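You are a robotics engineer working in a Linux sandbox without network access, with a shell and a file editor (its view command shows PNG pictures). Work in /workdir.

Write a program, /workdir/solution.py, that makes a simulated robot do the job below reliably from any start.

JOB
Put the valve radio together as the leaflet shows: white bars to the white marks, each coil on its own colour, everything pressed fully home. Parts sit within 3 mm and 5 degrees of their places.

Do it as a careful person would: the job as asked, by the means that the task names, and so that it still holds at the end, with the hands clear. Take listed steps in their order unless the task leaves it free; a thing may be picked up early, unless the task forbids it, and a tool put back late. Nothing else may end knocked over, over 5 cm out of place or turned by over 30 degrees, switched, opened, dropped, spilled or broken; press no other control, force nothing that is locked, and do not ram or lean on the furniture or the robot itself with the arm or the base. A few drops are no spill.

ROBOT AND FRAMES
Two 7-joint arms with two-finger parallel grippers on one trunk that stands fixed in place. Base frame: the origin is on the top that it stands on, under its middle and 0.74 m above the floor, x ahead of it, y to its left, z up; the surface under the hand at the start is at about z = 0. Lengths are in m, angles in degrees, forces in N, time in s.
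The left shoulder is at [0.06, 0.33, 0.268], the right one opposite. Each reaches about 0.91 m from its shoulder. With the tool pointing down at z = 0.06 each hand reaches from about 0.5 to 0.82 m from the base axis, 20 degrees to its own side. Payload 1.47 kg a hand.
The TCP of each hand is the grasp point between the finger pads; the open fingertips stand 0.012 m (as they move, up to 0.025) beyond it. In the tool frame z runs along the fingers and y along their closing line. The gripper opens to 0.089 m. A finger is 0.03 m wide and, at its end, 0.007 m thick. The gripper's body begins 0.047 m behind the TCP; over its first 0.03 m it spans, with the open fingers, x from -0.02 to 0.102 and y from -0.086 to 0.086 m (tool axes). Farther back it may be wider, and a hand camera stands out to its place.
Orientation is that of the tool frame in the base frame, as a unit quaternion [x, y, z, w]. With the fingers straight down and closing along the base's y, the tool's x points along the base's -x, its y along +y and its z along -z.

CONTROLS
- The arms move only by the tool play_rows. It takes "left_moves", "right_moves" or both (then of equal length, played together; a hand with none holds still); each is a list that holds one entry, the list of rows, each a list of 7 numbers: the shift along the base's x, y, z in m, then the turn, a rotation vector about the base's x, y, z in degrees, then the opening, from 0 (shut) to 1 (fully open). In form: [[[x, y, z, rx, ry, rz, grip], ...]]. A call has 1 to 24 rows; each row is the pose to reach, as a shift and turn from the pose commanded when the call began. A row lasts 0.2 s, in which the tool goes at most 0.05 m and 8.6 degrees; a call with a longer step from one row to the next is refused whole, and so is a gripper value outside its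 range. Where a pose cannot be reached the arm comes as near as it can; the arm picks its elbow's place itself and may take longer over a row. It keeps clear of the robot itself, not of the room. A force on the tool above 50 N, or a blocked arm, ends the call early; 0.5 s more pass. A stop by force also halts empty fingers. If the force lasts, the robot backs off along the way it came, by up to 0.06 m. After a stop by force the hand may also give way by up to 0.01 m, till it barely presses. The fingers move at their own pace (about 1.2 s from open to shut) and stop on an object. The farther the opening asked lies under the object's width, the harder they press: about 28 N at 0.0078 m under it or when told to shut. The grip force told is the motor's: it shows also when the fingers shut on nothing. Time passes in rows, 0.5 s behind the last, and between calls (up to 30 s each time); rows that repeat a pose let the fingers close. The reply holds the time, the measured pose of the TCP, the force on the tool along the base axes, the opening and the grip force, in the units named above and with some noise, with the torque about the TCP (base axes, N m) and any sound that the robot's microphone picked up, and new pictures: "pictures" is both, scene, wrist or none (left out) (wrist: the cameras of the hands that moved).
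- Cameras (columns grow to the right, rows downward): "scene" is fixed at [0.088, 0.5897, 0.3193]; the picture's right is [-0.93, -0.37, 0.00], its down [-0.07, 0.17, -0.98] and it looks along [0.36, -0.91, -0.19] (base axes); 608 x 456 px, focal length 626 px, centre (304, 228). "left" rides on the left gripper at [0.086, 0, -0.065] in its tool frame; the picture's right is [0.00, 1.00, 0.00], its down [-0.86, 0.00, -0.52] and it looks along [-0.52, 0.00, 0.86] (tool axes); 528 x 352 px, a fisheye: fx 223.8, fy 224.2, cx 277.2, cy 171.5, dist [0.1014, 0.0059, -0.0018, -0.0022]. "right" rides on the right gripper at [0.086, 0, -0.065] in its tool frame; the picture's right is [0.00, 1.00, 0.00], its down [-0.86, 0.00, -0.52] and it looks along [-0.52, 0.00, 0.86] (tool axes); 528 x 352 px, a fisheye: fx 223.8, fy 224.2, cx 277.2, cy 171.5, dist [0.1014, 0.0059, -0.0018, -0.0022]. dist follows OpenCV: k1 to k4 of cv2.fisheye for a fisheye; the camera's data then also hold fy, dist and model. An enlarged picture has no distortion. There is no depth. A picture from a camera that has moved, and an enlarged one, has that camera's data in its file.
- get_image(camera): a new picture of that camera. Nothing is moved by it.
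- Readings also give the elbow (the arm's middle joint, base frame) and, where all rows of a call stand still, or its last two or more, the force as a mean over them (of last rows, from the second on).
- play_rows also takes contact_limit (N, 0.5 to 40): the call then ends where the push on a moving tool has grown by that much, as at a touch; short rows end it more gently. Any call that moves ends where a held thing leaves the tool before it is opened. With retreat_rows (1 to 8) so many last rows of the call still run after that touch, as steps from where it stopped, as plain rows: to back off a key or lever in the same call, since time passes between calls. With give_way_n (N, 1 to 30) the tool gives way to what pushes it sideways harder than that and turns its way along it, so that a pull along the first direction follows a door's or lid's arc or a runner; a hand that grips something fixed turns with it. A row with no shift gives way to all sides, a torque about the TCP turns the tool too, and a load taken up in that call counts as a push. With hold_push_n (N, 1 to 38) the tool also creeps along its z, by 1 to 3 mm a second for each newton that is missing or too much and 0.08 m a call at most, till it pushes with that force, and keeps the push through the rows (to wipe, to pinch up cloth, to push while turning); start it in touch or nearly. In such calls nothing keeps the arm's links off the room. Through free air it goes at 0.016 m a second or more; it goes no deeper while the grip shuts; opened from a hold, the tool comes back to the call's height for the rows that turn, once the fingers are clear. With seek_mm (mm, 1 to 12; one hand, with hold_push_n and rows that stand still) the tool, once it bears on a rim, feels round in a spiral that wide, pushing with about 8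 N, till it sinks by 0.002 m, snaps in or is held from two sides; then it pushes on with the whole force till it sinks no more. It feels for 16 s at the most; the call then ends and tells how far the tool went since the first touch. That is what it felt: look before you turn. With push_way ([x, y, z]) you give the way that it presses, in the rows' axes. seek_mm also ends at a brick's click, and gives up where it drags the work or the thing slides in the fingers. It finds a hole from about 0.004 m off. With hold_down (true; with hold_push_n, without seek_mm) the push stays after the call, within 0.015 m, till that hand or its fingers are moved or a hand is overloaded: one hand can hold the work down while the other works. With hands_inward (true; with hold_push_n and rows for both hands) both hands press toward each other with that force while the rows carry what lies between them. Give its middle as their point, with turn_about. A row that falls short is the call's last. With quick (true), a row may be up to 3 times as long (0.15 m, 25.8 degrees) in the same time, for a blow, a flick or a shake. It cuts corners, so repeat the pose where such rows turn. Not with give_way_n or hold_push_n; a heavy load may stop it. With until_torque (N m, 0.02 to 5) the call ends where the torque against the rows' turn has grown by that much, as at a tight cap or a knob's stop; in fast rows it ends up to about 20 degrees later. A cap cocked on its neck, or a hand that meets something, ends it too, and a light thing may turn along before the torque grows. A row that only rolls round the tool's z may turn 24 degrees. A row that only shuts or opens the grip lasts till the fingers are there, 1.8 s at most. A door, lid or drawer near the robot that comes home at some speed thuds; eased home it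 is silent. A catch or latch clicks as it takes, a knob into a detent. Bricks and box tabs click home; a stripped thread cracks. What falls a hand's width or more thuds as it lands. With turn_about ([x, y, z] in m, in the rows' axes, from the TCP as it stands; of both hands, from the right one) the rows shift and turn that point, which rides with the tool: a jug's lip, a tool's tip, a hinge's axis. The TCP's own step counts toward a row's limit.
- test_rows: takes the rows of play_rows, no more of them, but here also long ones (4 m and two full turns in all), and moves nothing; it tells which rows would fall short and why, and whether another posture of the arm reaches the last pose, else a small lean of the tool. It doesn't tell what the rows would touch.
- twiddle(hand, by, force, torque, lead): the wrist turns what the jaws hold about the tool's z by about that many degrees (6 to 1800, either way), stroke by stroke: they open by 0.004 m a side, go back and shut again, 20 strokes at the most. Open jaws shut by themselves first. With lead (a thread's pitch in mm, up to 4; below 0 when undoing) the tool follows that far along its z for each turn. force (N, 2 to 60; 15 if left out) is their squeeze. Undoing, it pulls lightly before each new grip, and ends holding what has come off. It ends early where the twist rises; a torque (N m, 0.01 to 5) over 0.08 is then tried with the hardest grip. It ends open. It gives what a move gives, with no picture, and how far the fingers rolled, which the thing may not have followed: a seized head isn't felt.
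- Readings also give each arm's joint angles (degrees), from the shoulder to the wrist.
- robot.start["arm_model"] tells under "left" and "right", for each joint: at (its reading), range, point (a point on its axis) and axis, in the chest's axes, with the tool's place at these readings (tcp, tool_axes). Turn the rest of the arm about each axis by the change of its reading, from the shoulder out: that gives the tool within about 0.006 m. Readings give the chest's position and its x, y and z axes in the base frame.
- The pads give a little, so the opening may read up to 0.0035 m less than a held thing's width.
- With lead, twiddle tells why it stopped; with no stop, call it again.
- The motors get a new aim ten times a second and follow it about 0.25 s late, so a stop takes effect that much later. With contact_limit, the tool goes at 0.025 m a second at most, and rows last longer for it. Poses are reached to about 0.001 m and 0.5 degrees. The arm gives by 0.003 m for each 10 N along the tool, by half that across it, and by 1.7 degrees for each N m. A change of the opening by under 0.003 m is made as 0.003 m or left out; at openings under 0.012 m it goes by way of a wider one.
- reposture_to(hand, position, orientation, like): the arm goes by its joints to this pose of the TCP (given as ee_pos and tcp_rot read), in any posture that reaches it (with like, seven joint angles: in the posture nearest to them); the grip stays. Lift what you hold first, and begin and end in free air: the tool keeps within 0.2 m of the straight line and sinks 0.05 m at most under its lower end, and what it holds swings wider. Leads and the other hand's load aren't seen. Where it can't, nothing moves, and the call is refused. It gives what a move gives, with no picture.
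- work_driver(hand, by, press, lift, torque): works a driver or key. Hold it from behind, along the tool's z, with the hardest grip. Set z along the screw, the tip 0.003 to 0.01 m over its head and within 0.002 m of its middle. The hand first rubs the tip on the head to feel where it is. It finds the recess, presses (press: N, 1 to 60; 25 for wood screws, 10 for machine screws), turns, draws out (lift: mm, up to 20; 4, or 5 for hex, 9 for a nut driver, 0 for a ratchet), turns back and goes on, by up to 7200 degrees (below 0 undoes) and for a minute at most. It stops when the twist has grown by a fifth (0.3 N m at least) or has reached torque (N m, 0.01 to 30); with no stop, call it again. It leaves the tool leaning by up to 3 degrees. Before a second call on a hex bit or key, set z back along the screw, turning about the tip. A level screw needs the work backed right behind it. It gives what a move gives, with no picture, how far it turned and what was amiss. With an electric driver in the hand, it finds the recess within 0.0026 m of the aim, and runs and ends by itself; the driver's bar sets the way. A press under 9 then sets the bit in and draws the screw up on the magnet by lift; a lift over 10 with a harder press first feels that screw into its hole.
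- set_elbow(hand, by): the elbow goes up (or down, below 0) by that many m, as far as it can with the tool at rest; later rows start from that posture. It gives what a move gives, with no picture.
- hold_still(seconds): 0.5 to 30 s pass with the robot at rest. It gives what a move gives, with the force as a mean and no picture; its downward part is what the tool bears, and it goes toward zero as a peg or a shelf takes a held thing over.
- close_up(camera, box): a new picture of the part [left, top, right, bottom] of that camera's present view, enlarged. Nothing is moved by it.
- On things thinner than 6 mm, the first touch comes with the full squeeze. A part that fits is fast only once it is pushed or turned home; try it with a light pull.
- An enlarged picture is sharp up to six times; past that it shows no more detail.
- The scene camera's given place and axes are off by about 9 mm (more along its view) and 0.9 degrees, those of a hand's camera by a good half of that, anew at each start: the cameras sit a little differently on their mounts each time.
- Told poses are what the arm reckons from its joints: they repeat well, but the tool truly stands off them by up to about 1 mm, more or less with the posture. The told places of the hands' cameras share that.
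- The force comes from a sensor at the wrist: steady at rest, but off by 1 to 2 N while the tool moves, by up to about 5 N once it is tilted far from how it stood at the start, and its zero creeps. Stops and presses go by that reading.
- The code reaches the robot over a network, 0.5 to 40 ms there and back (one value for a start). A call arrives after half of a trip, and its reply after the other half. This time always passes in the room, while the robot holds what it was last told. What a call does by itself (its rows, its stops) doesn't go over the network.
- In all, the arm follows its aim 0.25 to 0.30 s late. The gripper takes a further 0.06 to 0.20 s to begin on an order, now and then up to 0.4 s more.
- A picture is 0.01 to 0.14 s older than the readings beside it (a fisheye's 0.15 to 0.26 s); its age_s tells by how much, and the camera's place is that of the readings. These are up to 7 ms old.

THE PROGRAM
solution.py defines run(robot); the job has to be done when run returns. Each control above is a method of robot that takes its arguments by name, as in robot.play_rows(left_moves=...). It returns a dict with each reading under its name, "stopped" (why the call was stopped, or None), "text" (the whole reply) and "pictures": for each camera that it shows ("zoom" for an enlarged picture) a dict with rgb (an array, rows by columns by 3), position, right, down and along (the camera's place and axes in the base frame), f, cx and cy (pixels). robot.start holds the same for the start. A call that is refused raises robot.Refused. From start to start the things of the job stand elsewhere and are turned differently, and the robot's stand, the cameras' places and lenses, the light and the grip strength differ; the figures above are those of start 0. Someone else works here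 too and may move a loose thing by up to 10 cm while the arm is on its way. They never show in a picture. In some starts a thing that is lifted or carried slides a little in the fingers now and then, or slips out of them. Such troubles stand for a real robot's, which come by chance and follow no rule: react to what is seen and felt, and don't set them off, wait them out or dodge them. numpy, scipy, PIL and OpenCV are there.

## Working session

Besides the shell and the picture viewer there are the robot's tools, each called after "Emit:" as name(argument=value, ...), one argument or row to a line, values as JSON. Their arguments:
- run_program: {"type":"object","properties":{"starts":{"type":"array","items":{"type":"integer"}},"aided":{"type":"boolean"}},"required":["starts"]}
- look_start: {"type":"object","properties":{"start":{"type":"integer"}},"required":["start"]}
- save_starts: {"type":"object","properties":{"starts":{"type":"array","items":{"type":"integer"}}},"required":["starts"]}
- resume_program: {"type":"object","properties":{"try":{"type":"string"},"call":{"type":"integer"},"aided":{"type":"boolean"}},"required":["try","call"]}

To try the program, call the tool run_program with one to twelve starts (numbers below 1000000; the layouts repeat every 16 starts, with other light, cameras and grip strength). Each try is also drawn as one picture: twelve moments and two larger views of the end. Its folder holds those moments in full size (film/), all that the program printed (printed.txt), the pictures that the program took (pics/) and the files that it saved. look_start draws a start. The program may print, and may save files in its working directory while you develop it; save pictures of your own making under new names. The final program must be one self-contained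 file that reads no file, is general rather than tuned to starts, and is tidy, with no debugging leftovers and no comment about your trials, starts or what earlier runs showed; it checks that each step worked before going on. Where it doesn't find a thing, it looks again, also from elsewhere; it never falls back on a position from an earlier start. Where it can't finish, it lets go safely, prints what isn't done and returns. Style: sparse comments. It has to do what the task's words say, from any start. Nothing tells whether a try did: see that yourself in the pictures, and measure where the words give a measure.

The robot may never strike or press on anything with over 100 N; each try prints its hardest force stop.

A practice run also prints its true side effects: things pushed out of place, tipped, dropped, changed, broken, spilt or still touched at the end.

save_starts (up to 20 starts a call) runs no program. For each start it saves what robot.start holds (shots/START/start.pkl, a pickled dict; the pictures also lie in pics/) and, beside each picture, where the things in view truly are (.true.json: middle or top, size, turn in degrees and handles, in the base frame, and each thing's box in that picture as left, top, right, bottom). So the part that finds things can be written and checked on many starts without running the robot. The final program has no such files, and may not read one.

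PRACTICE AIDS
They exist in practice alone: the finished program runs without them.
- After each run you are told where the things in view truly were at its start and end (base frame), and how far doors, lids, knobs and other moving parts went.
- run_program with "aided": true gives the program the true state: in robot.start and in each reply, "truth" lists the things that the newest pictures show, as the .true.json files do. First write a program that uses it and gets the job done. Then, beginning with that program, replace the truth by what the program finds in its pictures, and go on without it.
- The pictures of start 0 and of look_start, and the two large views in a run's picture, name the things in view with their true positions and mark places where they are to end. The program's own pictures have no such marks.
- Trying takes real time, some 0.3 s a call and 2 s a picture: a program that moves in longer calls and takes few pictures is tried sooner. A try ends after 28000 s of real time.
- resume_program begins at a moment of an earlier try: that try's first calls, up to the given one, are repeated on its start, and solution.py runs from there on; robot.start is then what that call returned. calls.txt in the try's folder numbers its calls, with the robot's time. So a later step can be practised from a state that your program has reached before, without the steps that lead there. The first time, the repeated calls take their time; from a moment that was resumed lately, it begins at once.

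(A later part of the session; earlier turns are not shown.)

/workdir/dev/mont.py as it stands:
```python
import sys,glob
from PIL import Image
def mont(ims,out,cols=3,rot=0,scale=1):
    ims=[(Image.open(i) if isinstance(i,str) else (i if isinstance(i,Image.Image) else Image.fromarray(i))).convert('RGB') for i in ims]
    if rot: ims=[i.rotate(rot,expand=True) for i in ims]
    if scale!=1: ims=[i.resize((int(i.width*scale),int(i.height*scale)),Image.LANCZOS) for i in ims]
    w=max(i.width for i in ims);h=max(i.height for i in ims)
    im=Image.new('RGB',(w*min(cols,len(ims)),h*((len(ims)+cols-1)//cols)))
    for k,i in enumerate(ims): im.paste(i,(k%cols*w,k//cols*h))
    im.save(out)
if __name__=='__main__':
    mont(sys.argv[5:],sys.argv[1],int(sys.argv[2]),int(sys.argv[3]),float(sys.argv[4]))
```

```bash
cd /workdir && cat src/c_view.py src/d_shape.py src/e_fit.py src/f_find.py
```

```text
# ---------------------------------------------------------------- pictures

class View:
    """A picture and its camera; mount corrects the told pose and gain the colours."""

    def __init__(self, picture, mount, gain=1, screens=()):
        self.picture, self.screens = picture, list(screens)
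        self.rgb = (picture['rgb'] * gain).astype(np.float32)
        axes = Rotation.from_matrix(np.c_[picture['right'], picture['down'], picture['along']])
        self.told = pose(np.multiply(picture['position'], 1000), axes.as_rotvec(degrees=True))
        self.frame = self.told @ mount
        soft = cv2.GaussianBlur(np.log(self.rgb + 30), (0, 0), 0.9)
        self.slopes = np.gradient(soft, axis=(1, 0))
        gx, gy = self.slopes
        ways = np.dstack([(gx * gx - gy * gy).sum(-1), 2 * (gx * gy).sum(-1)])
        self.grain = 0.002 + 2 * np.percentile(norm(np.dstack(self.slopes), axis=-1), 35)
        ways /= norm(ways, axis=-1, keepdims=True) + 2 * self.grain ** 2
        self.ways = cv2.GaussianBlur(ways, (0, 0), 1.5)  # edge directions, at twice their angle

    def project(self, points, frame=None):
        lens = self.picture
        x, y, z = np.moveaxis(put(inv(self.frame if frame is None else frame), points), -1, 0)
        scale = 1 / np.maximum(z, 1)
        if lens.get('model') == 'fisheye':
            radius = np.hypot(x, y) + 1e-9
            angle = np.arctan2(radius, z)
            scale = angle * np.polyval([*lens['dist'][::-1], 1], np.minimum(angle, 1.3) ** 2) / radius
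        return np.stack([lens['cx'] - 0.5 + lens['f'] * x * scale,
                         lens['cy'] - 0.5 + lens.get('fy', lens['f']) * y * scale], -1)

    def shows(self, pixels):
        return ((pixels > 2) & (pixels < np.array(self.rgb.shape[1::-1]) - 3)).all(-1)

    def sample(self, points):
        return lookup(self.rgb, self.project(points))


def lookup(image, pixels):
    return cv2.remap(image, pixels.astype(np.float32), None, cv2.INTER_CUBIC,
                     borderMode=cv2.BORDER_REPLICATE)


def grid(frame, half_x, half_y, pitch):
    """Points of the frame's xy plane; rows run along x, columns along y."""
    x, y = (np.arange(-round(half / pitch), round(half / pitch) + 1) * pitch for half in (half_x, half_y))
    return put(frame, np.stack(np.broadcast_arrays(x[:, None], y, 0), -1))


# ---------------------------------------------------------------- the kit

BLACK, BROWN, RED, GREEN = (44, 41, 40), (110, 64, 44), (165, 55, 52), (45, 108, 63)
COPPER, METAL, GOLD, CREAM = (160, 85, 42), (141, 143, 155), (150, 120, 58), (205, 200, 180)
MAROON, YELLOW, WOOD, BLUE = (83, 58, 49), (215, 188, 65), (135, 100, 64), (102, 115, 124)
PAPER = (200, 201, 202)
PINS = [(6, 4.5, 1.6), (6, -4.5, 1.6), (-5, 6.5, 2), (-5, -6.5, 2)]  # x, y, radius


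class Shape:
    """Edges (point, tangent, two normals, sharp) and paint (point, normal, colour) of a thing."""

    def __init__(self, *blocks):
        self.blocks = blocks
        *self.half, _, self.height, self.radius = np.max([*blocks, (0,) * 5], axis=0)
        self.edges, self.paint = np.zeros((0, 5, 3)), np.zeros((0, 3, 3))

    def solids(self, frame, grow=0):
        return [Solid(frame, (-x, -y, low - grow), (x, y, high + grow), radius + grow)
                for x, y, low, high, radius in self.blocks]

    def bounds(self, frame, margin):
        side = self.radius + max(self.half) + margin
        return put(frame, corners((-side, -side, -margin), (side, side, self.height + margin)))

    def add(self, name, *columns):
        rows = np.stack(np.broadcast_arrays(*columns), -2).reshape(-1, len(columns), 3)
        setattr(self, name, np.r_[getattr(self, name), rows])

    def turned(self, *profile, centre=(0, 0, 0), step=5):
        """Adds a round body; each row is z, radius, whether it shows as a ring, colour above it."""
        out = about(Z, np.arange(0, 360, step)) @ X
        rings = [centre + z * Z + radius * out for z, radius, *_ in profile]
        normals = [unit(np.cross(np.cross(Z, out), b - a)) for a, b in zip(rings, rings[1:])]
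        for (_, _, sharp, colour), a, b, below, above in zip(
                profile, rings, rings[1:], [-Z] + normals, normals):
            count = int(norm(b[0] - a[0]) / 1.5) + 1
            skin = a + (b - a) * ((np.arange(count) + 0.5) / count)[:, None, None]
            self.add('edges', a, np.cross(Z, out), below, above, sharp)
            self.add('edges', skin, unit(b - a), above @ about(Z, step / 2), above @ about(Z, -step / 2), 0)
            if colour:
                self.add('paint', skin[count // 2 % 2::2, ::3], above[::3], colour)
        return self

    def line(self, a, b, *normals):
        points = np.linspace(a, b, min(int(norm(np.subtract(b, a))), 80) + 2)[1:-1]
        self.add('edges', points, unit(np.subtract(b, a)), normals[0], normals[-1], 1)

    def box(self, low, high, colour):
        centre, half = np.add(low, high) / 2, np.subtract(high, low) / 2
        faces = [X, Y, Z, -X, -Y, -Z]
        for i, a in enumerate(faces):
            u, v = half * faces[i - 1], half * faces[i - 2]
            spots = np.array(list(product(np.linspace(-0.8, 0.8, 6), repeat=2)))
            self.add('paint', centre + half * a + spots @ [u, v], a, colour)
            for b in faces[:i]:
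                if not a @ b:
                    middle, reach = centre + half * (a + b), half * np.cross(a, b)
                    self.line(middle - reach, middle + reach, a, b)
        return self

    def pinned(self, length, pins):
        for x, y, radius in pins:
            self.turned((-length, radius / 3, 0, None), (2 - length, radius, 0, None), (0, radius, 0, None),
                        centre=(x, y, 0), step=30)
        return self

    def barred(self):
        for y in -2.9, 2.9:
            self.line((-15, y, 3), (-15, y, 17), -X)
        return self.pinned(13, PINS)


def valve(colour, height, radius):
    def glass(z, r, sharp=0):
        return 22 + z * (height - 22), r * radius, sharp, None

    shape = Shape((0, 0, 0, 30, 15), (0, 0, 30, 0.69 * height + 2, radius), (0, 0, 30, height, 0.78 * radius))
    shape.turned(glass(0.667, 0.625, 1), glass(0.668, 0))
    return shape.turned(
        (0.2, 13.9, 1, colour), (22, 14.9, 1, None), (22, 13.2, 1, None), glass(0.455, 0.992),
        glass(0.55, 0.935), glass(0.7, 0.74), (height - 12.15, 0.732 * radius, 1, None),
        (height - 4.4, 0.585 * radius, 0, None), (height - 1.1, 0.33 * radius, 0, None),
        (height, 0, 0, None)).barred()


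def coil(colour):
    return Shape((0, 0, 0, 56, 15.3)).turned(
        (0.7, 14.85, 1, colour), (19.2, 15.15, 1, COPPER), (37.4, 15.15, 1, colour),
        (56, 14.85, 1, colour), (56, 8, 1, colour), (56, 0, 0, None)).barred()


def knob(colour, radius):
    return Shape((0, 0, 0, 19, radius)).turned(
        (0, radius - 0.15, 1, colour), (17, radius - 0.15, 0, colour), (19, radius - 2.1, 1, colour),
        (19.2, 0.545 * radius, 1, GOLD), (19.3, 0, 0, None))


def can():
    return Shape((0, 0, 0, 73, 22.8)).turned(
        (0, 22.5, 0, None), (5, 22.5, 0, None), (5, 21.6, 0, METAL), (70, 21.6, 1, METAL),
        (73, 19, 1, METAL), (73, 0, 0, None))


def block(colour, x, y, height):
    return Shape((x, y, 0, height, 0)).box(
        (0.35 - x, 0.35 - y, 0.6), (x - 0.35, y - 0.35, height - 0.4), colour)


@dataclass(eq=False)
class Kind:
    name: str
    shape: Shape
    seats: list  # where its foot rests on the chassis when it is home
    slots: list  # where it stands in the rack
    hold: float  # height at which the pads bear
    depth: float  # how far beyond the TCP they do so
    stroke: float  # from first touch to home
    period: int  # turn after which it fits again; 0 if any turn fits


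SMALL = Kind('small valve', valve(BLACK, 82, 16.5), [(55, 103, 45), (55, 37, 45), (55, -29, 45)],
             [(31, -93), (31, -33), (31, 93)], 49, 11, 13, 360)
BIG = Kind('big valve', valve(BROWN, 108, 21), [(55, -99, 45)], [(31, 31)], 61, 12, 13, 360)
RED_COIL = Kind('red coil', coil(RED), [(0, 95, 50)], [(-31, 31)], 46, 12, 13, 360)
GREEN_COIL = Kind('green coil', coil(GREEN), [(0, 18, 50)], [(-31, -93)], 46, 12, 13, 360)
CAN = Kind('can', can(), [(0, 95, 42), (0, 18, 42)], [], 57, 8, 8, 0)
CRYSTAL = Kind('crystal', block(MAROON, 6, 10.5, 29).pinned(10, [(0, -6.25, 1.3), (0, 6.25, 1.3)]),
               [(0, -50, 45)], [(-31, -33)], 24, 17, 10, 180)
PLUG = Kind('plug', block(YELLOW, 8, 10.5, 19).pinned(10, [(0, -5, 1.4), (0, 5, 1.4)]),
            [(0, -105, 45)], [(-31, 93)], 13, 17, 10, 180)
BLACK_KNOB = Kind('black knob', knob(BLACK, 19), [(-57, -12, 45.5)], [], 11, 18, 10.5, 0)
CREAM_KNOB = Kind('cream knob', knob(CREAM, 12), [(-57, 92, 45.5), (-57, -98, 45.5)], [],
                  11, 18, 10.5, 0)
KINDS = [SMALL, BIG, RED_COIL, GREEN_COIL, CAN, CRYSTAL, PLUG, BLACK_KNOB, CREAM_KNOB]

RACK = block(WOOD, 56, 120, 20)
LEAFLET = Shape().box((0, -210, -0.2), (297, 210, 0), PAPER)
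HOLES = np.array([np.add(seat, (x, y, 0)) for kind in KINDS[:4] for seat in kind.seats for x, y, _ in PINS]
                 + [(0, y, 45) for y in (-43.75, -56.25, -100, -110)]) + 0.2 * Z
DISCS = ([(*seat, 18.5, BLACK) for seat in SMALL.seats]
         + [(55, -99, 45, 18.5, BROWN), (0, 95, 50, 20, RED), (0, 18, 50, 20, GREEN),
            (-57, -12, 41, 26.4, CREAM)])


def chassis_shape():
    shape = block(BLUE, 85, 135, 40)
    for *top, radius, colour in DISCS:
        chamfer = 2 * (top[2] > 45)
        shape.turned((40 - top[2], radius, 1, None), (-chamfer - 0.1, radius, 0, None),
                     (0, radius - chamfer, 1, colour), (0, 12, 0, None), centre=top)
    for top in CRYSTAL.seats + PLUG.seats:
        shape.box(np.add(top, (-11, -13, -5)), np.add(top, (11, 13, 0)), CREAM)
    for foot in BLACK_KNOB.seats + CREAM_KNOB.seats:
        shape.turned((0, 3, 0, GOLD), (9, 3, 0, GOLD), (10.5, 2, 1, GOLD), (10.5, 0, 0, None), centre=foot)
    return shape


CHASSIS = chassis_shape()


# ---------------------------------------------------------------- fitting shapes to pictures

def in_sight(view, points, screens):
    eye = view.frame[:3, 3]
    screens = [solid for solid in (*screens, *view.screens) if solid.distance(eye) > 0]
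    reach = 2 + np.linspace(0, 1, 40) ** 1.5 * (norm(eye - points, axis=1)[:, None] - 50)
    clear = distance(screens, points[:, None] + reach[..., None] * unit(eye - points)[:, None]).min(1) > 0
    return clear & view.shows(view.project(points))


def outline(view, shape, frame, screens):
    """The shape's visible edge points in its own frame, their pixels and their normals there."""
    point, tangent, a, b, sharp = shape.edges.transpose(1, 0, 2)
    ray = put(inv(frame), view.frame[:3, 3]) - point
    a, b = (a * ray).sum(1) > 0, (b * ray).sum(1) > 0
    seen = np.flatnonzero((a != b) | (a & (sharp[:, 0] > 0)))
    seen = np.concatenate([
        group[in_sight(view, put(frame, point[group]), screens + shape.solids(frame, grow))]
        for group, grow in ((seen[point[seen, 2] >= 0], -4), (seen[point[seen, 2] < 0], 0))])
    pixels = view.project(put(frame, point[seen]))
    along = unit(view.project(put(frame, point[seen] + 0.1 * tangent[seen])) - pixels)
    return point[seen], pixels, along[:, ::-1] * (1, -1)


def edge_peaks(view, pixels, normals, offsets):
    """Strength and exact offset of the edges met on a walk along each normal."""
    if not len(pixels):
        return np.zeros((2, 0, len(offsets)))
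    walk = pixels[:, None] + offsets[:, None] * normals[:, None]
    gx, gy = (lookup(slope, walk) for slope in view.slopes)
    nx, ny = normals.T[..., None, None]
    across, along = norm(gx * nx + gy * ny, axis=-1), norm(gx * ny - gy * nx, axis=-1)
    before, after = np.roll(across, 1, 1), np.roll(across, -1, 1)
    peak = (across >= before) & (across > after) & (abs(offsets) < offsets[-1])
    strength = np.maximum(across - 1.5 * along, 0) ** 1.5
    fraction = 0.5 * (after - before) / np.maximum(2 * across - before - after, 1e-9)
    return peak * strength / (strength + view.grain ** 1.5), offsets + peak * fraction


def fit(views, shape, frame, spans, screens=(), pivot=None):
    """Moves the shape onto the edges in the views; gives its frame and the share of edges found.

    The spans say how far it may shift along and turn about the axes of the pivot frame."""
    pivot = frame if pivot is None else pivot
    basis = np.diag(spans)[np.flatnonzero(spans)]
    state, quality = np.zeros(len(basis)), 0

    def placed(values):
        return pivot @ pose(*np.split(values @ basis, 2)) @ inv(pivot) @ frame

    for stage in range(6):
        here, motions, found = placed(state), [], []
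        outlines = [outline(view, shape, here, list(screens)) for view in views]
        for view, (points, pixels, normals) in zip(views, outlines):
            motions.append(np.transpose([
                ((view.project(put(placed(state + step), points)) - pixels) * normals).sum(1) / 0.01
                for step in 0.01 * np.eye(len(basis))]))
        motion = np.concatenate(motions)
        if len(motion) < 20:
            return frame, 0
        reach = max(np.percentile(norm(motion, axis=1), 90) * 0.4 ** stage, 4)
        offsets = np.arange(-int(1.3 * reach) - 3, int(1.3 * reach) + 4)
        strength, offset = np.concatenate(
            [edge_peaks(view, *seen[1:], offsets) for view, seen in zip(views, outlines)], 1)
        if stage < 4:
            blur = max(reach * 0.04 * len(basis), 1.5)
            bump = -(np.arange(-int(blur), int(blur) + 1) / blur) ** 2
            table = grey_dilation(strength, structure=bump[None], mode='constant')
            spread = inv(np.eye(len(basis)) * 3 + 5 * motion.T @ motion / len(motion) / reach ** 2)
            steps = RANDOM.multivariate_normal(0 * state, spread * (3 if stage == 0 else 1), 4000)
            steps[0] = 0
            at = np.rint(steps @ motion.T - offsets[0]).astype(int).clip(0, len(offsets) - 1)
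            score = table[np.arange(len(motion)), at].mean(1) - 0.02 * ((state + steps) ** 2).sum(1)
            step = steps[score.argmax()]
        else:
            step = 0 * state
            for blur in 1.5, 1, 1, 0.7, 0.7, 0.7:
                weight = strength * np.exp(-0.5 * ((offset - (motion @ step)[:, None]) / blur) ** 2)
                pull = 1 + 0.1 * weight.sum()
                step = np.linalg.solve(motion.T * weight.sum(1) @ motion + pull * np.eye(len(basis)),
                                       motion.T @ (weight * offset).sum(1) - pull * state)
            quality = (strength * (abs(offset - (motion @ step)[:, None]) < 1.5)).max(1).mean()
        state = state + step
    return placed(state), quality


# ---------------------------------------------------------------- the chassis

def find_chassis(view):
    pitch = 3
    spots = grid(pose(), 85, 135, pitch)
    template = np.full(spots.shape, BLUE, np.float32)
    plates = [(*seat, 13, CREAM) for seat in CRYSTAL.seats + PLUG.seats]
    for x, y, _, radius, colour in DISCS + plates:
        template[norm(spots - (x, y, 0), axis=-1) < radius] = colour
    best = 0, None
    for yaw in range(-180, 180, 4):
        points = grid(pose((320, -200, 43), yaw * Z), 400, 400, pitch)
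        match = cv2.matchTemplate(view.sample(points), template, cv2.TM_CCOEFF_NORMED)
        _, score, _, (column, row) = cv2.minMaxLoc(match)
        if score > best[0]:
            centre = points[row + spots.shape[0] // 2, column + spots.shape[1] // 2]
            best = score, pose(centre * (1, 1, 0), yaw * Z)
    dbg('chassis match', best[0])
    return fit([view], CHASSIS, best[1], (6, 6, 0, 0, 0, 4))[0] if best[0] > 0.55 else None


def hole_centre(view, centre):
    """The point about which the picture is round, or None."""
    for _ in range(6):
        points = grid(pose(centre), 5.4, 5.4, 0.2)
        gx, gy = np.gradient(cv2.GaussianBlur(view.sample(points), (0, 0), 1), axis=(0, 1))
        offset = (points - centre)[..., None, :2]
        weight = np.sqrt(((4.5 - norm(offset, axis=-1)) / 0.6).clip(0, 1))
        rows = np.stack([gy * weight, -gx * weight], -1)
        misses, rows = (rows * offset).sum(-1).ravel(), rows.reshape(-1, 2)
        centre = centre + np.r_[np.linalg.lstsq(rows, misses, rcond=None)[0], 0]
    return centre if (misses ** 2).sum() < 0.35 * (rows ** 2).sum() - 1 else None


def find_holes(view, chassis, screens=()):
    holes = put(chassis, HOLES)
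    centres = {i: hole_centre(view, holes[i]) for i in np.flatnonzero(in_sight(view, holes, screens))}
    good = [i for i, centre in centres.items() if centre is not None and norm(centre - holes[i]) < 3]
    return HOLES[good], np.array([centres[i] for i in good]).reshape(-1, 3)


def calibrate(views, chassis):
    """Solves for the camera's mount and the chassis from the socket holes in several views."""
    seen = []
    for view in views:
        holes, centres = find_holes(view, fit([view], CHASSIS, chassis, (20, 20, 10, 0, 0, 3))[0])
        seen.append((holes, view.project(centres)))

    def misses(values):
        mount, shift, *sways = (pose(*pair) for pair in values.reshape(-1, 2, 3))
        return np.concatenate(
            [(view.project(put(chassis @ shift, holes), view.told @ sway @ mount) - pixels).ravel() / 0.1
             for view, sway, (holes, pixels) in zip(views, sways, seen)]
            + [values[8:11] / (1, 0.1, 0.1), (values[12:].reshape(-1, 2, 3) / [[0.2], [0.025]]).ravel()])

    result = least_squares(misses, np.zeros(12 + 6 * len(views)), x_scale='jac')
    result = least_squares(misses, result.x, loss='soft_l1', x_scale='jac', max_nfev=40)
    mount, shift, *sways = result.x.reshape(-1, 2, 3)
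    dbg('calib', [len(s[0]) for s in seen], mount.ravel(), (chassis @ pose(*shift))[:3, 3], shift[1], np.median(abs(result.fun)), abs(np.array(sways)).max((0, 2)))
    if sum(len(holes) > 7 for holes, _ in seen) < 4 or abs(np.array(sways)).max() > 2:
        raise Trouble('the views of the chassis do not agree')
    return pose(*mount), chassis @ pose(*shift)


def colour_gain(views, chassis):
    top = grid(chassis @ pose(40 * Z), 80, 130, 4)
    return BLUE / np.median(np.concatenate([v.sample(top)[v.shows(v.project(top))] for v in views]), 0)


# ---------------------------------------------------------------- finding things

def likeness(rgb, paint, turn):
    """How well colours match the paint; faces that do not look up are darker and less true."""
    up = (paint[:, 1] @ turn[2, :3]).clip(0)
    tone = np.log(paint[:, 2] * (0.55 + 0.45 * up[:, None]) + 12)
    off = np.log(np.maximum(rgb, 0) + 12) - tone
    spread = 0.12 - 0.07 * up + 0.25 * tone.std(-1)
    return np.exp(-0.5 * (off.mean(-1) / 0.5) ** 2 - 0.5 * (off.std(-1) / spread) ** 2)


def resemblance(views, shape, turn, places):
    """How much the views look like the shape standing at each place, from 0 to 1."""
    paint = shape.paint[RANDOM.permutation(len(shape.paint))[:70]]
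    edges = shape.edges[RANDOM.permutation(np.flatnonzero(shape.edges[:, 4, 0]))[:70]]
    scores = []
    for view in views:
        eyes = (view.frame[:3, 3] - places) @ turn

        def facing(points, normals):
            return (eyes @ normals.T - (points * normals).sum(1)).clip(0)

        def mean(values, pixels, weights):
            return (values * view.shows(pixels) * weights).sum(1) / (weights.sum(1) + 1e-6)

        pixels = view.project(places[:, None] + paint[:, 0] @ turn.T)
        colour = mean(likeness(lookup(view.rgb, pixels), paint, turn), pixels, facing(paint[:, 0], paint[:, 1]))
        pixels = view.project(places[:, None] + edges[:, 0] @ turn.T)
        seen = facing(edges[:, 0], edges[:, 2]) + facing(edges[:, 0], edges[:, 3]) > 0
        ahead = view.project(places[:, None] + (edges[:, 0] + edges[:, 1]) @ turn.T)
        ways = (lookup(view.ways, pixels) @ (-1, 1j) * (unit(ahead - pixels) @ (1, 1j)) ** 2).real
        scores.append(colour * mean(ways, pixels, seen))
    return np.sort(scores, axis=0)[-2:].mean(0)


def paint_match(views, shape, frame, screens):
    total = weights = 1e-6
    for view in views:
        points = put(frame, shape.paint[:, 0])
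        weight = (unit(view.frame[:3, 3] - points) * (shape.paint[:, 1] @ frame[:3, :3].T)).sum(1).clip(0)
        weight *= in_sight(view, points, screens)
        total += weight @ likeness(view.sample(points[None])[0], shape.paint, frame)
        weights += weight.sum() + 0.1
    return total / weights


def search(views, shape, turns, places, screens=(), count=6):
    """The likeliest frames of the shape among the turns and places, each with its score."""
    scores = np.array([resemblance(views, shape, turn[:3, :3], places + turn[:3, 3]) for turn in turns])
    results = []
    for _ in range(count):
        i, j = np.unravel_index(scores.argmax(), scores.shape)
        scores[:, norm(places - places[j], axis=1) < 20] = 0
        frame, quality = fit(views, shape, pose(places[j]) @ turns[i],
                             (5, 5, 0, 0, 0, 10 * (len(turns) > 1)), screens, pose(places[j]))
        results.append((quality * np.sqrt(paint_match(views, shape, frame, screens)), frame))
    return sorted(results, key=lambda result: -result[0])


def bar_turn(view, frame, screens):
    """How far round from its expected side the white bar shows, or None."""
    angles = np.arange(-180, 180, 0.5)
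    out = about(Z, angles) @ -X
    points = put(frame, 15.1 * out + np.linspace(4, 11, 5)[:, None, None] * Z)
    white = np.log(view.sample(points).min(-1).mean(0).clip(0) + 20)
    facing = (unit(view.frame[:3, 3] - points[2]) * (out @ frame[:3, :3].T)).sum(1)
    seen = (facing > 0.1) & in_sight(view, points[2], screens)

    def mean(low, high):
        return np.mean([np.roll(white, -i) for i in range(2 * low, 2 * high + 1)], axis=0)

    score = seen * (mean(-9, 9) - (mean(-17, -10) + mean(10, 17)) / 2)
    contrast = mean(-6, 6) - np.maximum(mean(-18, -13), mean(13, 18))
    return angles[score.argmax()] if score.max() > 0.2 and contrast[score.argmax()] > 0.25 else None


def find_wall(views, chassis):
    """The y at which the yellowish bench top ends on the right."""
    points = grid(pose(chassis[:3, 3] - 480 * Y), 150, 300, 2)
    warmth = []
    for view in views:
        rgb = np.log(view.sample(points).clip(0) + 12)
        warmth.append(np.ma.masked_array(rgb[..., 1] - rgb[..., 2], ~view.shows(view.project(points))))
    warmth = np.ma.median(np.ma.concatenate(warmth), axis=0).filled(0)
    drops = [warmth[i:i + 5].mean() - warmth[max(i - 30, 0):i].max() for i in range(1, len(warmth))]
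    return points[0, np.argmax(drops) + 1, 1]
```

```bash
cd /workdir && cat dev/sum.sh dev/ed.py dev/h.py dev/t7.py dev/show2.py; ls runs | tail -20; ls dev
```

```text
for d in /workdir/runs/$1_start*; do echo "== $(basename $d) snaps $(grep -c 'DONE snap$' $d/log.txt)/$(grep -c DONE $d/log.txt) $(tail -n1 $d/log.txt)"; grep 'TROUBLE\|MISSED\|not in reach\|HEARD\|Error' $d/log.txt | grep -v 'HEARD [0-9]* snap$' | cut -c1-70 | tr '\n' ';'; echo; done | grep .
def sub(f,a,b,n=1):
    f='/workdir/src/'+[x for x in __import__('os').listdir('/workdir/src') if x.startswith(f+'_')][0] if len(f)==1 else f
    s=open(f).read(); assert s.count(a)>=1,(f,a); open(f,'w').write(s.replace(a,b) if n==0 else s.replace(a,b,n))
def span(f,a,b,new):
    f='/workdir/src/'+[x for x in __import__('os').listdir('/workdir/src') if x.startswith(f+'_')][0] if len(f)==1 else f
    s=open(f).read(); i=s.index(a); j=s.index(b,i) if b else len(s); open(f,'w').write(s[:i]+new+s[j:])
import sys,glob,pickle,os
sys.path.insert(0,'/workdir/dev')
from mont import mont
for _f in sorted(glob.glob('/workdir/src/[a-w]_*.py')): exec(compile(open(_f).read(),_f,'exec'))
np.set_printoptions(precision=2, suppress=True, linewidth=200)
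def dbg(*a): print(*a)
def keep(*a,**k): pass
def u8(a): return np.clip(a,0,255).astype(np.uint8)
def load(d):
    K=pickle.load(open(d+'/S.pkl','rb')); pics={k['call']:k for k in K if k['tag']=='pic'}; out=[]
    for k in K:
        if k['tag']!='pic':
            c=max([c for c in pics if c<=k['call']],default=None)
            out.append({**(pics[c] if c else {}),**k})
    return out
def things(k):
    T=k.get('truth') or []; return T['things'] if isinstance(T,dict) else T
SURV=sorted(glob.glob('/workdir/runs/01[23]_*'))
def draw(v,items,scale=1):
    im=cv2.resize(u8(v.rgb),None,fx=scale,fy=scale,interpolation=cv2.INTER_CUBIC)
    for shape,frame,*scr in items:
        for p in outline(v,shape,frame,scr[0] if scr else [])[1]:
            x,y=np.rint((p+.5)*scale-.5).astype(int); im[y,x]=(0,255,255)
    return im
exec(open('dev/show2.py').read().split("if __name")[0])
from multiprocessing import Pool
import time,re
R=pickle.load(open('dev/hands.pkl','rb'))
def one(i):
    k=R[i]; kind=KD[k['kind']]; vs=views_of(k); S=screens_of(k); S=nearby(S,k['frame']); res=[]; t=time.time()
    for n in range(4):
        frame=k['tool']@k['hold']; pivot=k['tool']@pose(kind.depth*Z)
        if n: frame=pivot@pose(RANDOM.normal(0,(2,.3,3)),RANDOM.normal(0,(.5,4,2*bool(kind.period))))@inv(pivot)@frame
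        for _ in range(2): frame,q=fit(vs,kind.shape,frame,(3,1.5,5,3,6,4*bool(kind.period)),S,pivot)
        res.append((q,frame))
    q,frame=max(res,key=lambda r:r[0]); tr=k['tr']
    c=put(frame,(kind.shape.height-(kind.stroke if kind.period else 0))/2*Z); sh,tu=between(k['hold'],inv(k['tool'])@frame)
    return re.sub(' +',' ',f"{i} {k['txt'][:8]} {sh.round(1)} {tu.round(1)} q{q:.2f} err{(c-np.multiply(tr['centre'],1000)).round(1)} tilt {lean(frame):.1f}/{tr['tilt']} "+' '.join(f"{n}:{a:.2f}/{norm(f[:3,3]-frame[:3,3]):.1f}" for n,(a,f) in enumerate(res) if norm(f[:3,3]-frame[:3,3])>.4)),frame
if __name__=='__main__':
    I=range(32,73)
    for i,(r,f) in zip(I,Pool(2).map(one,I)): print(r); R[i]['frame']=f
    pickle.dump(R,open('dev/hands.pkl','wb'))
exec(open('dev/h.py').read())
KD={k.name:k for k in KINDS}
def hands(d):
    K=load(d); out=[]; V=[]
    for k in K:
        if k['tag']=='view': V.append(k)
        if k['tag']=='hand': k['V']=V[-2:]; out.append(k)
    return out
def views_of(k):
    vs=[View(v['pic'],v['mount'],v['gain'],fingers(k['tool'],k['width'])) for v in k['V']]
    for v,e in zip(vs,k['eyes']): v.frame=e
    return vs
def screens_of(k): return CHASSIS.solids(k['chassis'])+[s for n,f in k['parts'] for s in KD[n].shape.solids(f)]
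def tiles(ims,n,name='v/show.png'):
    h=max(i.shape[0] for i in ims); w=max(i.shape[1] for i in ims)
    out=np.zeros((h*-(-len(ims)//n),w*n,3),np.uint8)
    for j,im in enumerate(ims): out[j//n*h:j//n*h+im.shape[0],j%n*w:j%n*w+im.shape[1]]=im
    cv2.imwrite(name,out[...,::-1])
def crop(v,k,frame,H=520):
    sh=KD[k['kind']].shape; px=v.project(put(frame,sh.edges[:,0])); lo=(px.min(0)-14).clip(0).astype(int); hi=(px.max(0)+14).astype(int)
    s=H/(hi[1]-lo[1]); im=cv2.resize(u8(v.rgb)[lo[1]:hi[1],lo[0]:hi[0]],None,fx=s,fy=s,interpolation=cv2.INTER_CUBIC); im=u8(255*(im/255.)**.7)
    for p in outline(v,sh,frame,screens_of(k))[1]:
        x,y=np.rint((p-lo+.5)*s-.5).astype(int)
        if 0<=y<im.shape[0] and 0<=x<im.shape[1]: im[y,x]=(0,255,255)
    return im
if __name__=='__main__':
    ims=[]
    for a in sys.argv[1:]:
        d,i=a.split(':'); H=hands('runs/'+d)
        for i in i.split(','):
            k=H[int(i)]; ims+=[crop(v,k,k['frame']) for v in views_of(k)]
    H=max(i.shape[0] for i in ims); cv2.imwrite('v/show.png',np.hstack([np.pad(i,((0,H-i.shape[0]),(0,0),(0,0))) for i in ims])[...,::-1])
013_start27
013_start29
013_start30
013_start31
014_start0
014_start1
014_start2
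015_start3
015_start4
015_start5
015_start6
015_start7
015_start8
016_start5
017_start10
017_start11
017_start3
017_start5
017_start6
017_start9
XL.pkl
ba.pkl
ba.py
base0.py
base1.py
cal.pkl
ed.py
found.pkl
h.py
hands.pkl
kin.py
kin2.py
mont.py
sba.py
show.py
show2.py
show3.py
sum.sh
t1.py
t2.py
t3.py
t4.py
t5.py
t6.py
t7.py
vis0.py
```

```bash
cd /workdir && awk '/^black knob plan/{p=1} p' runs/017_start11/log.txt | cut -c1-200 | head -120
```

```text
black knob plan 160 -140 -5 cost 4 tight 0 0 stops 0 2 lift 190 [-38. -31.   2. 146.  -1.  70. -16.]
  jump [ 295. -506.  219.] [-38. -31.   2. 146.  -1.  70. -16.] [-0. -0.  0. -0.  0. -0. -0.]
 locate [0.59 0.14 0.  ] [ 294.46 -505.39   -0.4 ] 0.0 q0.93 p0.67 bar None TRUTH big black knob [ 294. -506.   10.] yaw 95.0 tilt 0
 locate [-0.94 -0.4   0.  ] [ 293.52 -505.79   -0.4 ] 0.0 q0.81 p0.73 bar None TRUTH big black knob [ 294. -506.   10.] yaw 95.0 tilt 0
 gripped 37.400000000000006 (array([ 0.3 ,  0.03, -0.03]), array([-0.09, -0.1 , -0.05]))
  jump [ 217. -225.  219.] [ 34. -57.   0. 160.  -0.  82.  -6.] [-1. -0.  0.  0.  0. -0. -1.]
 chassis [-0.04  0.09] q0.85
 chassis [0. 0.] q0.00
 in hand [ 0.23 -0.54  0.21] [ 0.33 -0.03  0.  ] q0.88 at [ 215.8  -226.31  129.08] 59.8 TRUTH big black knob [ 216. -226.  140.] yaw 159.0 tilt 0
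   push [-0.27  0.15  9.44] [-0.2 -0.3  0.4] 0
   push [-0.17  0.25  9.44] [-2.5 -1.8  6. ] 0
   push [-0.07  0.25  9.44] [-4.9 -3.5 12.2] 0
   push [-0.57 -0.75  5.54] [2.1 1.5 1. ] 0
   push [-0.47 -0.85  2.84] [0.7 0.5 0.2] 0
   push [-0.47 -0.85  0.94] [0.5 0.4 0.1] 0
  jump [ 216. -226.  214.] [ -5. -72.  27. 162.  26.  88. -12.] [ 1.  1. -1.  0. -1. -1.  1.]
   push [ 0.34 -0.02  1.11] [0.2 0.1 1.4] 0
   push [0.54 0.18 1.01] [-1.7 -1.   5.3] 0
   push [0.54 0.28 1.01] [-1.6 -1.   5.4] 0
   push [0.54 0.28 1.01] [-1.5 -0.7  5.3] 0
   push [0.54 0.28 1.01] [-1.9 -0.8  5.5] 0
   push [0.54 0.28 1.01] [-1.8 -0.8  5.4] 0
   push [0.54 0.28 1.01] [-1.6 -0.9  5.6] 0
   push [0.54 0.28 1.01] [-1.7 -0.9  5.4] 0
   push [0.54 0.28 1.01] [-1.6 -0.8  5.5] 0
   push [0.54 0.28 1.01] [-1.7 -0.7  5.6] 0
   push [0.54 0.28 1.01] [-1.9 -0.7  5.4] 0
   push [0.54 0.28 1.01] [-1.8 -0.9  5.5] 0
   push [0.54 0.28 1.01] [-1.6 -0.7  5.4] 0
   push [0.54 0.28 1.01] [-1.6 -0.7  5.4] 0
   push [0.54 0.28 1.01] [-1.7 -0.7  5.6] 0
   push [0.54 0.28 1.01] [-1.7 -0.8  5.4] 0
   push [0.54 0.28 1.01] [-1.8 -1.   5.3] 0
   push [0.54 0.28 1.01] [-1.8 -0.9  5.3] 0
   push [0.54 0.28 1.01] [-1.8 -0.8  5.2] 0
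   push [0.54 0.28 1.01] [-1.8 -0.9  5.5] 0
   push [0.54 0.28 1.01] [-1.9 -0.8  5.5] 0
   push [0.54 0.28 1.01] [-1.9 -0.8  5.5] 0
   push [0.54 0.28 1.01] [-1.8 -0.9  5.6] 0
   push [0.54 0.28 1.01] [-1.9 -0.8  5.4] 0
   push [0.54 0.28 1.01] [-2.  -1.   5.3] 0
   push [0.54 0.28 1.01] [-2.  -0.8  5.3] 0
   push [0.54 0.28 1.01] [-2.  -0.9  5.2] 0
   push [0.54 0.28 1.01] [-1.9 -0.7  5.4] 0
   push [0.54 0.28 1.01] [-2.  -1.   5.5] 0
   push [0.54 0.28 1.01] [-1.9 -0.9  5.3] 0
 DONE 
cream knob plan -70 0 0 cost 1 tight 0 0 stops 1 1 lift 190 [ -16.  -48.   -1.  157.   -1.   71. -126.]
  jump [ 293. -401.  219.] [ -16.  -48.   -1.  157.   -1.   71. -126.] [-1.  0.  1. -0.  1.  0. -1.]
 locate [-0.57 -0.33  0.  ] [ 292.1  -401.04   -0.4 ] 0.0 q0.88 p0.91 bar None TRUTH small cream knob [ 292. -401.   10.] yaw 109.0 tilt 0
 locate [-0.58 -0.67  0.  ] [ 291.52 -401.71   -0.4 ] 0.0 q0.63 p0.59 bar None TRUTH small cream knob [ 292. -401.   10.] yaw 109.0 tilt 0
 gripped 24.1 (array([0.18, 0.21, 0.3 ]), array([ 0.07,  0.09, -0.05]))
  jump [ 217. -122.  219.] [  54.  -44.   -1.  155.   -1.   69. -126.] [ 0. -0. -0. -0. -0.  0.  0.]
 chassis [-0.33 -0.88] q0.63
 chassis [0. 0.] q0.00
 in hand [-0.37  0.96  0.33] [-0.13  0.14  0.  ] q0.87 at [ 217.57 -122.05  129.47] 69.7 TRUTH small cream knob [ 217. -122.  140.] yaw 178.0 tilt 0
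   push [0.45 0.15 8.93] [0.  0.1 0.6] 0
   push [0.45 0.15 8.93] [-1.4 -2.1  6.1] 0
   push [0.35 0.15 8.93] [-1.3 -3.  10.3] 0
   push [0.35 0.25 8.93] [-2.1 -4.3 13.2] 0
 MISSED 8.926378122407897
 chassis [-0.11 -0.95] q0.66
 chassis [0. 0.] q0.00
 in hand [-0.19 -0.42 -0.13] [ 0.28  0.6  -0.  ] q0.87 at [ 216.81 -123.14  130.39] 69.7 TRUTH small cream knob [ 216. -123.  141.] yaw 178.0 tilt 1
   push [ 0.34 -0.03  8.66] [0.1 0.1 0.2] 0
   push [ 0.04 -0.23  6.66] [ 0.1  0.  -0.1] 0
   push [ 0.34 -0.03  5.36] [-0.1  0.   0. ] 0
   push [0.14 0.07 3.06] [-0.2  0.1  0. ] 0
   push [ 0.34 -0.03  0.86] [0. 0. 0.] 0
  jump [ 217. -122.  214.] [  53.  -43.   -0.  155.   -0.   68. -112.] [ 0. -0. -0.  0. -0. -0.  0.]
   push [-0.13  0.08  0.9 ] [-0.2  0.4  0.9] 0
   push [0.07 0.38 0.8 ] [-1.3 -0.9  5.4] 0
   push [-0.03  0.38  0.7 ] [-1.2 -2.7 10.1] 0
   push [0.07 0.28 0.6 ] [-3.5 -1.7 14.3] 0
   push [0.07 0.48 0.4 ] [-2.7 -5.2 19.3] 0
  HEARD 648 snap
   push [-0.03 -0.02 -0.3 ] [-2.2 -3.5 20.6] 0
 DONE snap
cream knob plan 130 150 -15 cost 7 tight 0 0 stops 0 1 lift 190 [  2. -26. -18. 140.   1.  76.  36.]
  jump [ 345. -392.  221.] [  2. -26. -18. 140.   1.  76.  36.] [-2.  0.  1. -0.  1.  0. -1.]
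 locate [0.05 0.51 0.  ] [ 341.84 -388.41   -0.4 ] 0.0 q0.94 p0.67 bar None TRUTH small cream knob [ 341. -389.   10.] yaw 74.0 tilt 0
 locate [-0.34 -0.71  0.  ] [ 341.5  -389.13   -0.4 ] 0.0 q0.87 p0.79 bar None TRUTH small cream knob [ 341. -389.   10.] yaw 74.0 tilt 0
 gripped 23.8 (array([ 0.  , -0.4 , -0.09]), array([ 0.08, -0.06, -0.04]))
  jump [ 220. -315.  221.] [  9. -56. -10. 158.   0.  90.  34.] [ 1.  0. -0. -0. -0. -0.  1.]
 chassis [0.46 0.24] q0.76
 chassis [0. 0.] q0.00
 in hand [-0.37  0.32  0.6 ] [-0.02  1.04  0.  ] q0.85 at [ 214.86 -312.23  128.92] 19.7 TRUTH small cream knob [ 215. -313.  139.] yaw 91.0 tilt 1
   push [ 0.47  0.21 10.27] [-0.3  0.1  1.1] 0
   push [ 0.57  0.11 10.17] [-2.5  0.6  6.7] 0
   push [ 0.47  0.01 10.07] [-2.3  0.3 10.9] 0
   push [ 0.47 -0.09  9.97] [-3.3  0.7 14.1] 0
 MISSED 9.971801458748686
 chassis [0.35 0.34] q0.76
 chassis [0. 0.] q0.00
 in hand [ 0.16  0.33 -0.17] [-0.47 -0.17 -0.  ] q0.84 at [ 215.92 -312.35  129.36] 20.2 TRUTH small cream knob [ 216. -313.  139.] yaw 91.0 tilt 0
   push [-0.12 -0.2   0.87] [-0.1 -0.3  2. ] 0
  jump [ 218. -314.  214.] [-45. -79.  30. 161.  29. 100.  -6.] [ 3.  1. -2.  0. -1. -2.  3.]
   push [-0.5  -0.17  9.47] [ 0.1 -0.1  0.2] 0
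   push [-0.4  -0.07  9.67] [-0.3 -0.1 -0.1] 0
   push [-0.4  -0.07  9.57] [-0.3 -0.1  0. ] 0
   push [-0.4  -0.07  9.57] [ 0.1 -0.1  0. ] 0
   push [-0.4  -0.07  9.57] [0.3 0.  0.2] 0
   push [-0.4  -0.07  9.57] [ 0.1 -0.1  0.1] 0
   push [-0.4  -0.07  9.57] [-0.1  0.   0. ] 0
   push [-0.4  -0.07  9.57] [ 0.  -0.1  0.1] 0
   push [-0.4  -0.07  9.57] [0.1 0.  0. ] 0
   push [-0.4  -0.07  9.57] [-0.1  0.   0.1] 0
   push [-0.4  -0.07  9.57] [ 0.1 -0.1  0.1] 0
   push [-0.4  -0.07  9.57] [0.1 0.1 0. ] 0
   push [-0.4  -0.07  9.57] [ 0.  -0.1  0.1] 0
   push [-0.4  -0.07  9.57] [ 0.  -0.2  0.1] 0
   push [-0.4  -0.07  9.57] [ 0.2 -0.1  0. ] 0
   push [-0.4  -0.07  9.57] [0.3 0.  0.2] 0
   push [-0.4  -0.07  9.57] [0.3 0.  0. ] 0
   push [-0.4  -0.07  9.57] [0.1 0.  0.1] 0
   push [-0.4  -0.07  9.57] [0.4 0.  0.1] 0
   push [-0.4  -0.07  9.57] [ 0.  -0.1  0.3] 0
   push [-0.4  -0.07  9.57] [ 0.1 -0.1  0.1] 0
   push [-0.4  -0.07  9.57] [ 0.1 -0.1  0.1] 0
   push [-0.4  -0.07  9.57] [ 0.1 -0.1  0.2] 0
```

```bash
cd /workdir && awk '/^crystal plan/{p=1} /^black knob plan/{p=0} p' runs/017_start3/log.txt | cut -c1-220 | head -120
```

```text
crystal plan 0 -180 0 cost 2 tight 0 0 stops 0 1 lift 170 [-71. -45.   1. 154.   1.  72.  82.]
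  jump [ 147. -568.  231.] [-71. -45.   1. 154.   1.  72.  82.] [ 1.  0. -1.  0. -1.  0.  1.]
 locate [ 0.16 -0.43  0.  ] [ 147.58 -568.73   19.96] 27.9 q0.65 p0.85 bar None TRUTH brown crystal [ 148. -569.   30.] yaw 118.0 tilt 0
 locate [-0.08  0.28  0.  ] [ 147.51 -568.45   19.96] 27.5 q0.76 p0.63 bar None TRUTH brown crystal [ 148. -569.   30.] yaw 118.0 tilt 0
 gripped 20.8 (array([-0.21,  0.25, -0.46]), array([ 0.03, -0.11,  0.01]))
  jump [ 272. -265.  231.] [ 16. -54.   1. 157.   1.  76.  16.] [-1.  0.  1. -0.  0.  0. -0.]
 chassis [-0.01  0.6 ] q0.74
 chassis [0. 0.] q0.00
 in hand [-3.01  0.7   4.21] [-0.46  1.75 -0.61] q0.75 at [ 269.6  -265.79  126.45] -179.6 TRUTH brown crystal [ 273. -265.  140.] yaw -90.0 tilt 0
   push [ 1.24 -0.41  6.02] [-0.5 -0.5  0.5] -3
   push [1.04 0.29 6.12] [-0.9 -1.7  4.7] -9
   push [1.04 0.29 6.12] [-2.3 -1.7  9.4] -9
   push [0.94 0.09 6.12] [-2.4  0.2 11.2] -9
   push [0.74 0.09 6.12] [-1.   0.7 11.8] 4
   push [0.74 0.09 6.12] [-1.5  0.6 14.2] -7
  jump [ 272. -265.  214.] [ 16. -53.   1. 160.   1.  73.  16.] [-1. -0.  1.  0.  1. -0. -1.]
   push [ 0.23 -0.33 -0.12] [-0.2  0.   0.1] 0
   push [ 0.33 -0.43 -2.42] [-0.2  0.   0. ] 0
   push [ 0.13 -0.33 -4.32] [-0.1 -0.3 -0.3] 0
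 DONE 
plug plan 90 90 -35 cost 16 tight 0 1 stops 0 1 lift 170 [-81. -36.  10. 150.  -1. 100. -12.]
  jump [  94. -465.  223.] [-81. -36.  10. 150.  -1. 100. -12.] [ 3.  0. -2. -0. -1.  0.  2.]
 locate [0.86 0.06 0.  ] [  89.87 -456.73   19.96] 27.0 q0.81 p0.54 bar None TRUTH yellow voltage plug [  90. -457.   25.] yaw 118.0 tilt 0
 locate [-0.   -0.57  0.  ] [  89.87 -457.3    19.96] 28.2 q0.71 p0.35 bar None TRUTH yellow voltage plug [  90. -457.   25.] yaw 118.0 tilt 0
 gripped 16.1 (array([ 0.22, -0.31, -0.21]), array([ 0.11, -0.13,  0.31]))
  jump [ 272. -330.  223.] [ 15. -58. -41. 158.   1.  78.  82.] [ 2. -1. -2.  0. -1. -0.  2.]
 chassis [0.14 0.71] q0.58
 chassis [0. 0.] q0.00
 in hand [-2.41 -0.22  2.28] [-0.47 -2.2  -1.26] q0.46 at [ 272.19 -316.34  129.54] 0.9 TRUTH yellow voltage plug [ 273. -319.  135.] yaw 90.0 tilt 0
   push [ 0.13 -0.5   9.33] [ 0.1 -0.2  0.5] 21
   push [ 0.33 -0.8   9.23] [-1.2  0.4  6.5] 15
   push [ 0.23 -0.9   9.23] [-1.5  0.9 12.6] 20
   push [ 0.43 -0.8   9.23] [-3.5 -1.  12.9] 24
   push [ 0.13 -1.    9.13] [-1.   1.  15.3] 37
 MISSED 9.127409390734357
 chassis [0.21 0.68] q0.60
 chassis [0. 0.] q0.00
 in hand [ 0.43  0.22 -0.31] [0.13 1.29 0.42] q0.48 at [ 271.99 -320.83  129.81] -0.6 TRUTH yellow voltage plug [ 272. -323.  135.] yaw 89.0 tilt 2
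   push [0.3  0.32 9.43] [0.  0.5 0.3] -10
   push [0.4  0.12 9.33] [-1.7  1.5  7. ] -40
   push [ 0.3  -0.08  9.33] [-1.9  2.1 12.9] -53
   push [ 0.3  -0.08  9.33] [-1.8  1.9 12.9] -32
   push [ 0.2  -0.08  9.23] [-1.1  1.8 15.6] -33
 MISSED 9.228878710309928
 chassis [0.14 0.76] q0.59
 chassis [0. 0.] q0.00
 in hand [-0.56  0.06 -0.03] [-0.09 -1.79 -0.74] q0.46 at [ 272.12 -320.39  130.17] 0.7 TRUTH yellow voltage plug [ 273. -323.  135.] yaw 90.0 tilt 1
   push [-0.23  0.84  9.59] [-0.5  0.3  0.5] -35
   push [ 0.27 -0.46  9.69] [-1.1  1.2  7. ] -13
   push [ 0.17 -0.56  9.59] [-1.1  2.  12.7] 7
   push [ 0.17 -0.56  9.59] [-1.   2.  12.7] 18
   push [ 0.27 -0.56  9.59] [-2.3 -0.1 15.6] 12
 MISSED 9.586834021755422
TROUBLE plug it does not go in
calls 561 real 1054 cpu 180
```

```bash
cd /workdir && grep -n "short\|clear of\|itself" runs/017_start11/detail.txt | cut -c1-700 | sed -n '1,3p;40,42p;70,71p'; grep -c "short\|itself" runs/01[4-7]_*/detail.txt
```

```text
2:2 play_rows {'left_moves': ([-0.0445, 0.4451, 0.01, -0.0, -0.0, -90.1146, 1.0], 14)} -> ee_pos=[0.1531, -0.6095, 0.359] tcp_rot=[0.001, 1.0, 0.0, 0.001] contact_force=[-0.1, 0.2, 0.1] ft_torque=[-0.03, -0.02, 0.0] width=0.0889 joint angles=[-91.7, -36.6, 13.4, 126.7, 8.1, 89.2, 99.1] 5.3 ["left hand out of reach, approached as far as the arm can: row 13 (row 13: the arm would meet the robot's body; short by 0.016 m and 3.0 degrees)"]
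697:697 play_rows {'right_moves': ([0.0, 0.0, -0.014, 0.0, 0.0, 0.0, 0.0], 6), 'contact_limit': 4} -> ee_pos=[0.2171, -0.3137, 0.0976] tcp_rot=[0.965, -0.259, -0.043, -0.012] contact_force=[0.2, 0.9, 1.2] ft_torque=[-0.14, 0.03, 0.0] width=0.0 joint angles=[-15.8, -65.9, 25.7, 180.8, 27.1, 70.0, 13.4] 1087.8 ["right hand out of reach, approached as far as the arm can: row 3 (row 3: the arm would meet the robot's body; short by 0.005 m and 0.0 degrees)", 'stops so far: 1, the hardest at 50 N']
runs/014_start0/detail.txt:0
runs/014_start1/detail.txt:0
runs/014_start2/detail.txt:0
runs/015_start3/detail.txt:0
runs/015_start4/detail.txt:0
runs/015_start5/detail.txt:0
runs/015_start6/detail.txt:0
runs/015_start7/detail.txt:0
runs/015_start8/detail.txt:0
runs/017_start10/detail.txt:2
runs/017_start11/detail.txt:2
runs/017_start3/detail.txt:1
runs/017_start5/detail.txt:2
runs/017_start6/detail.txt:2
runs/017_start9/detail.txt:2
```

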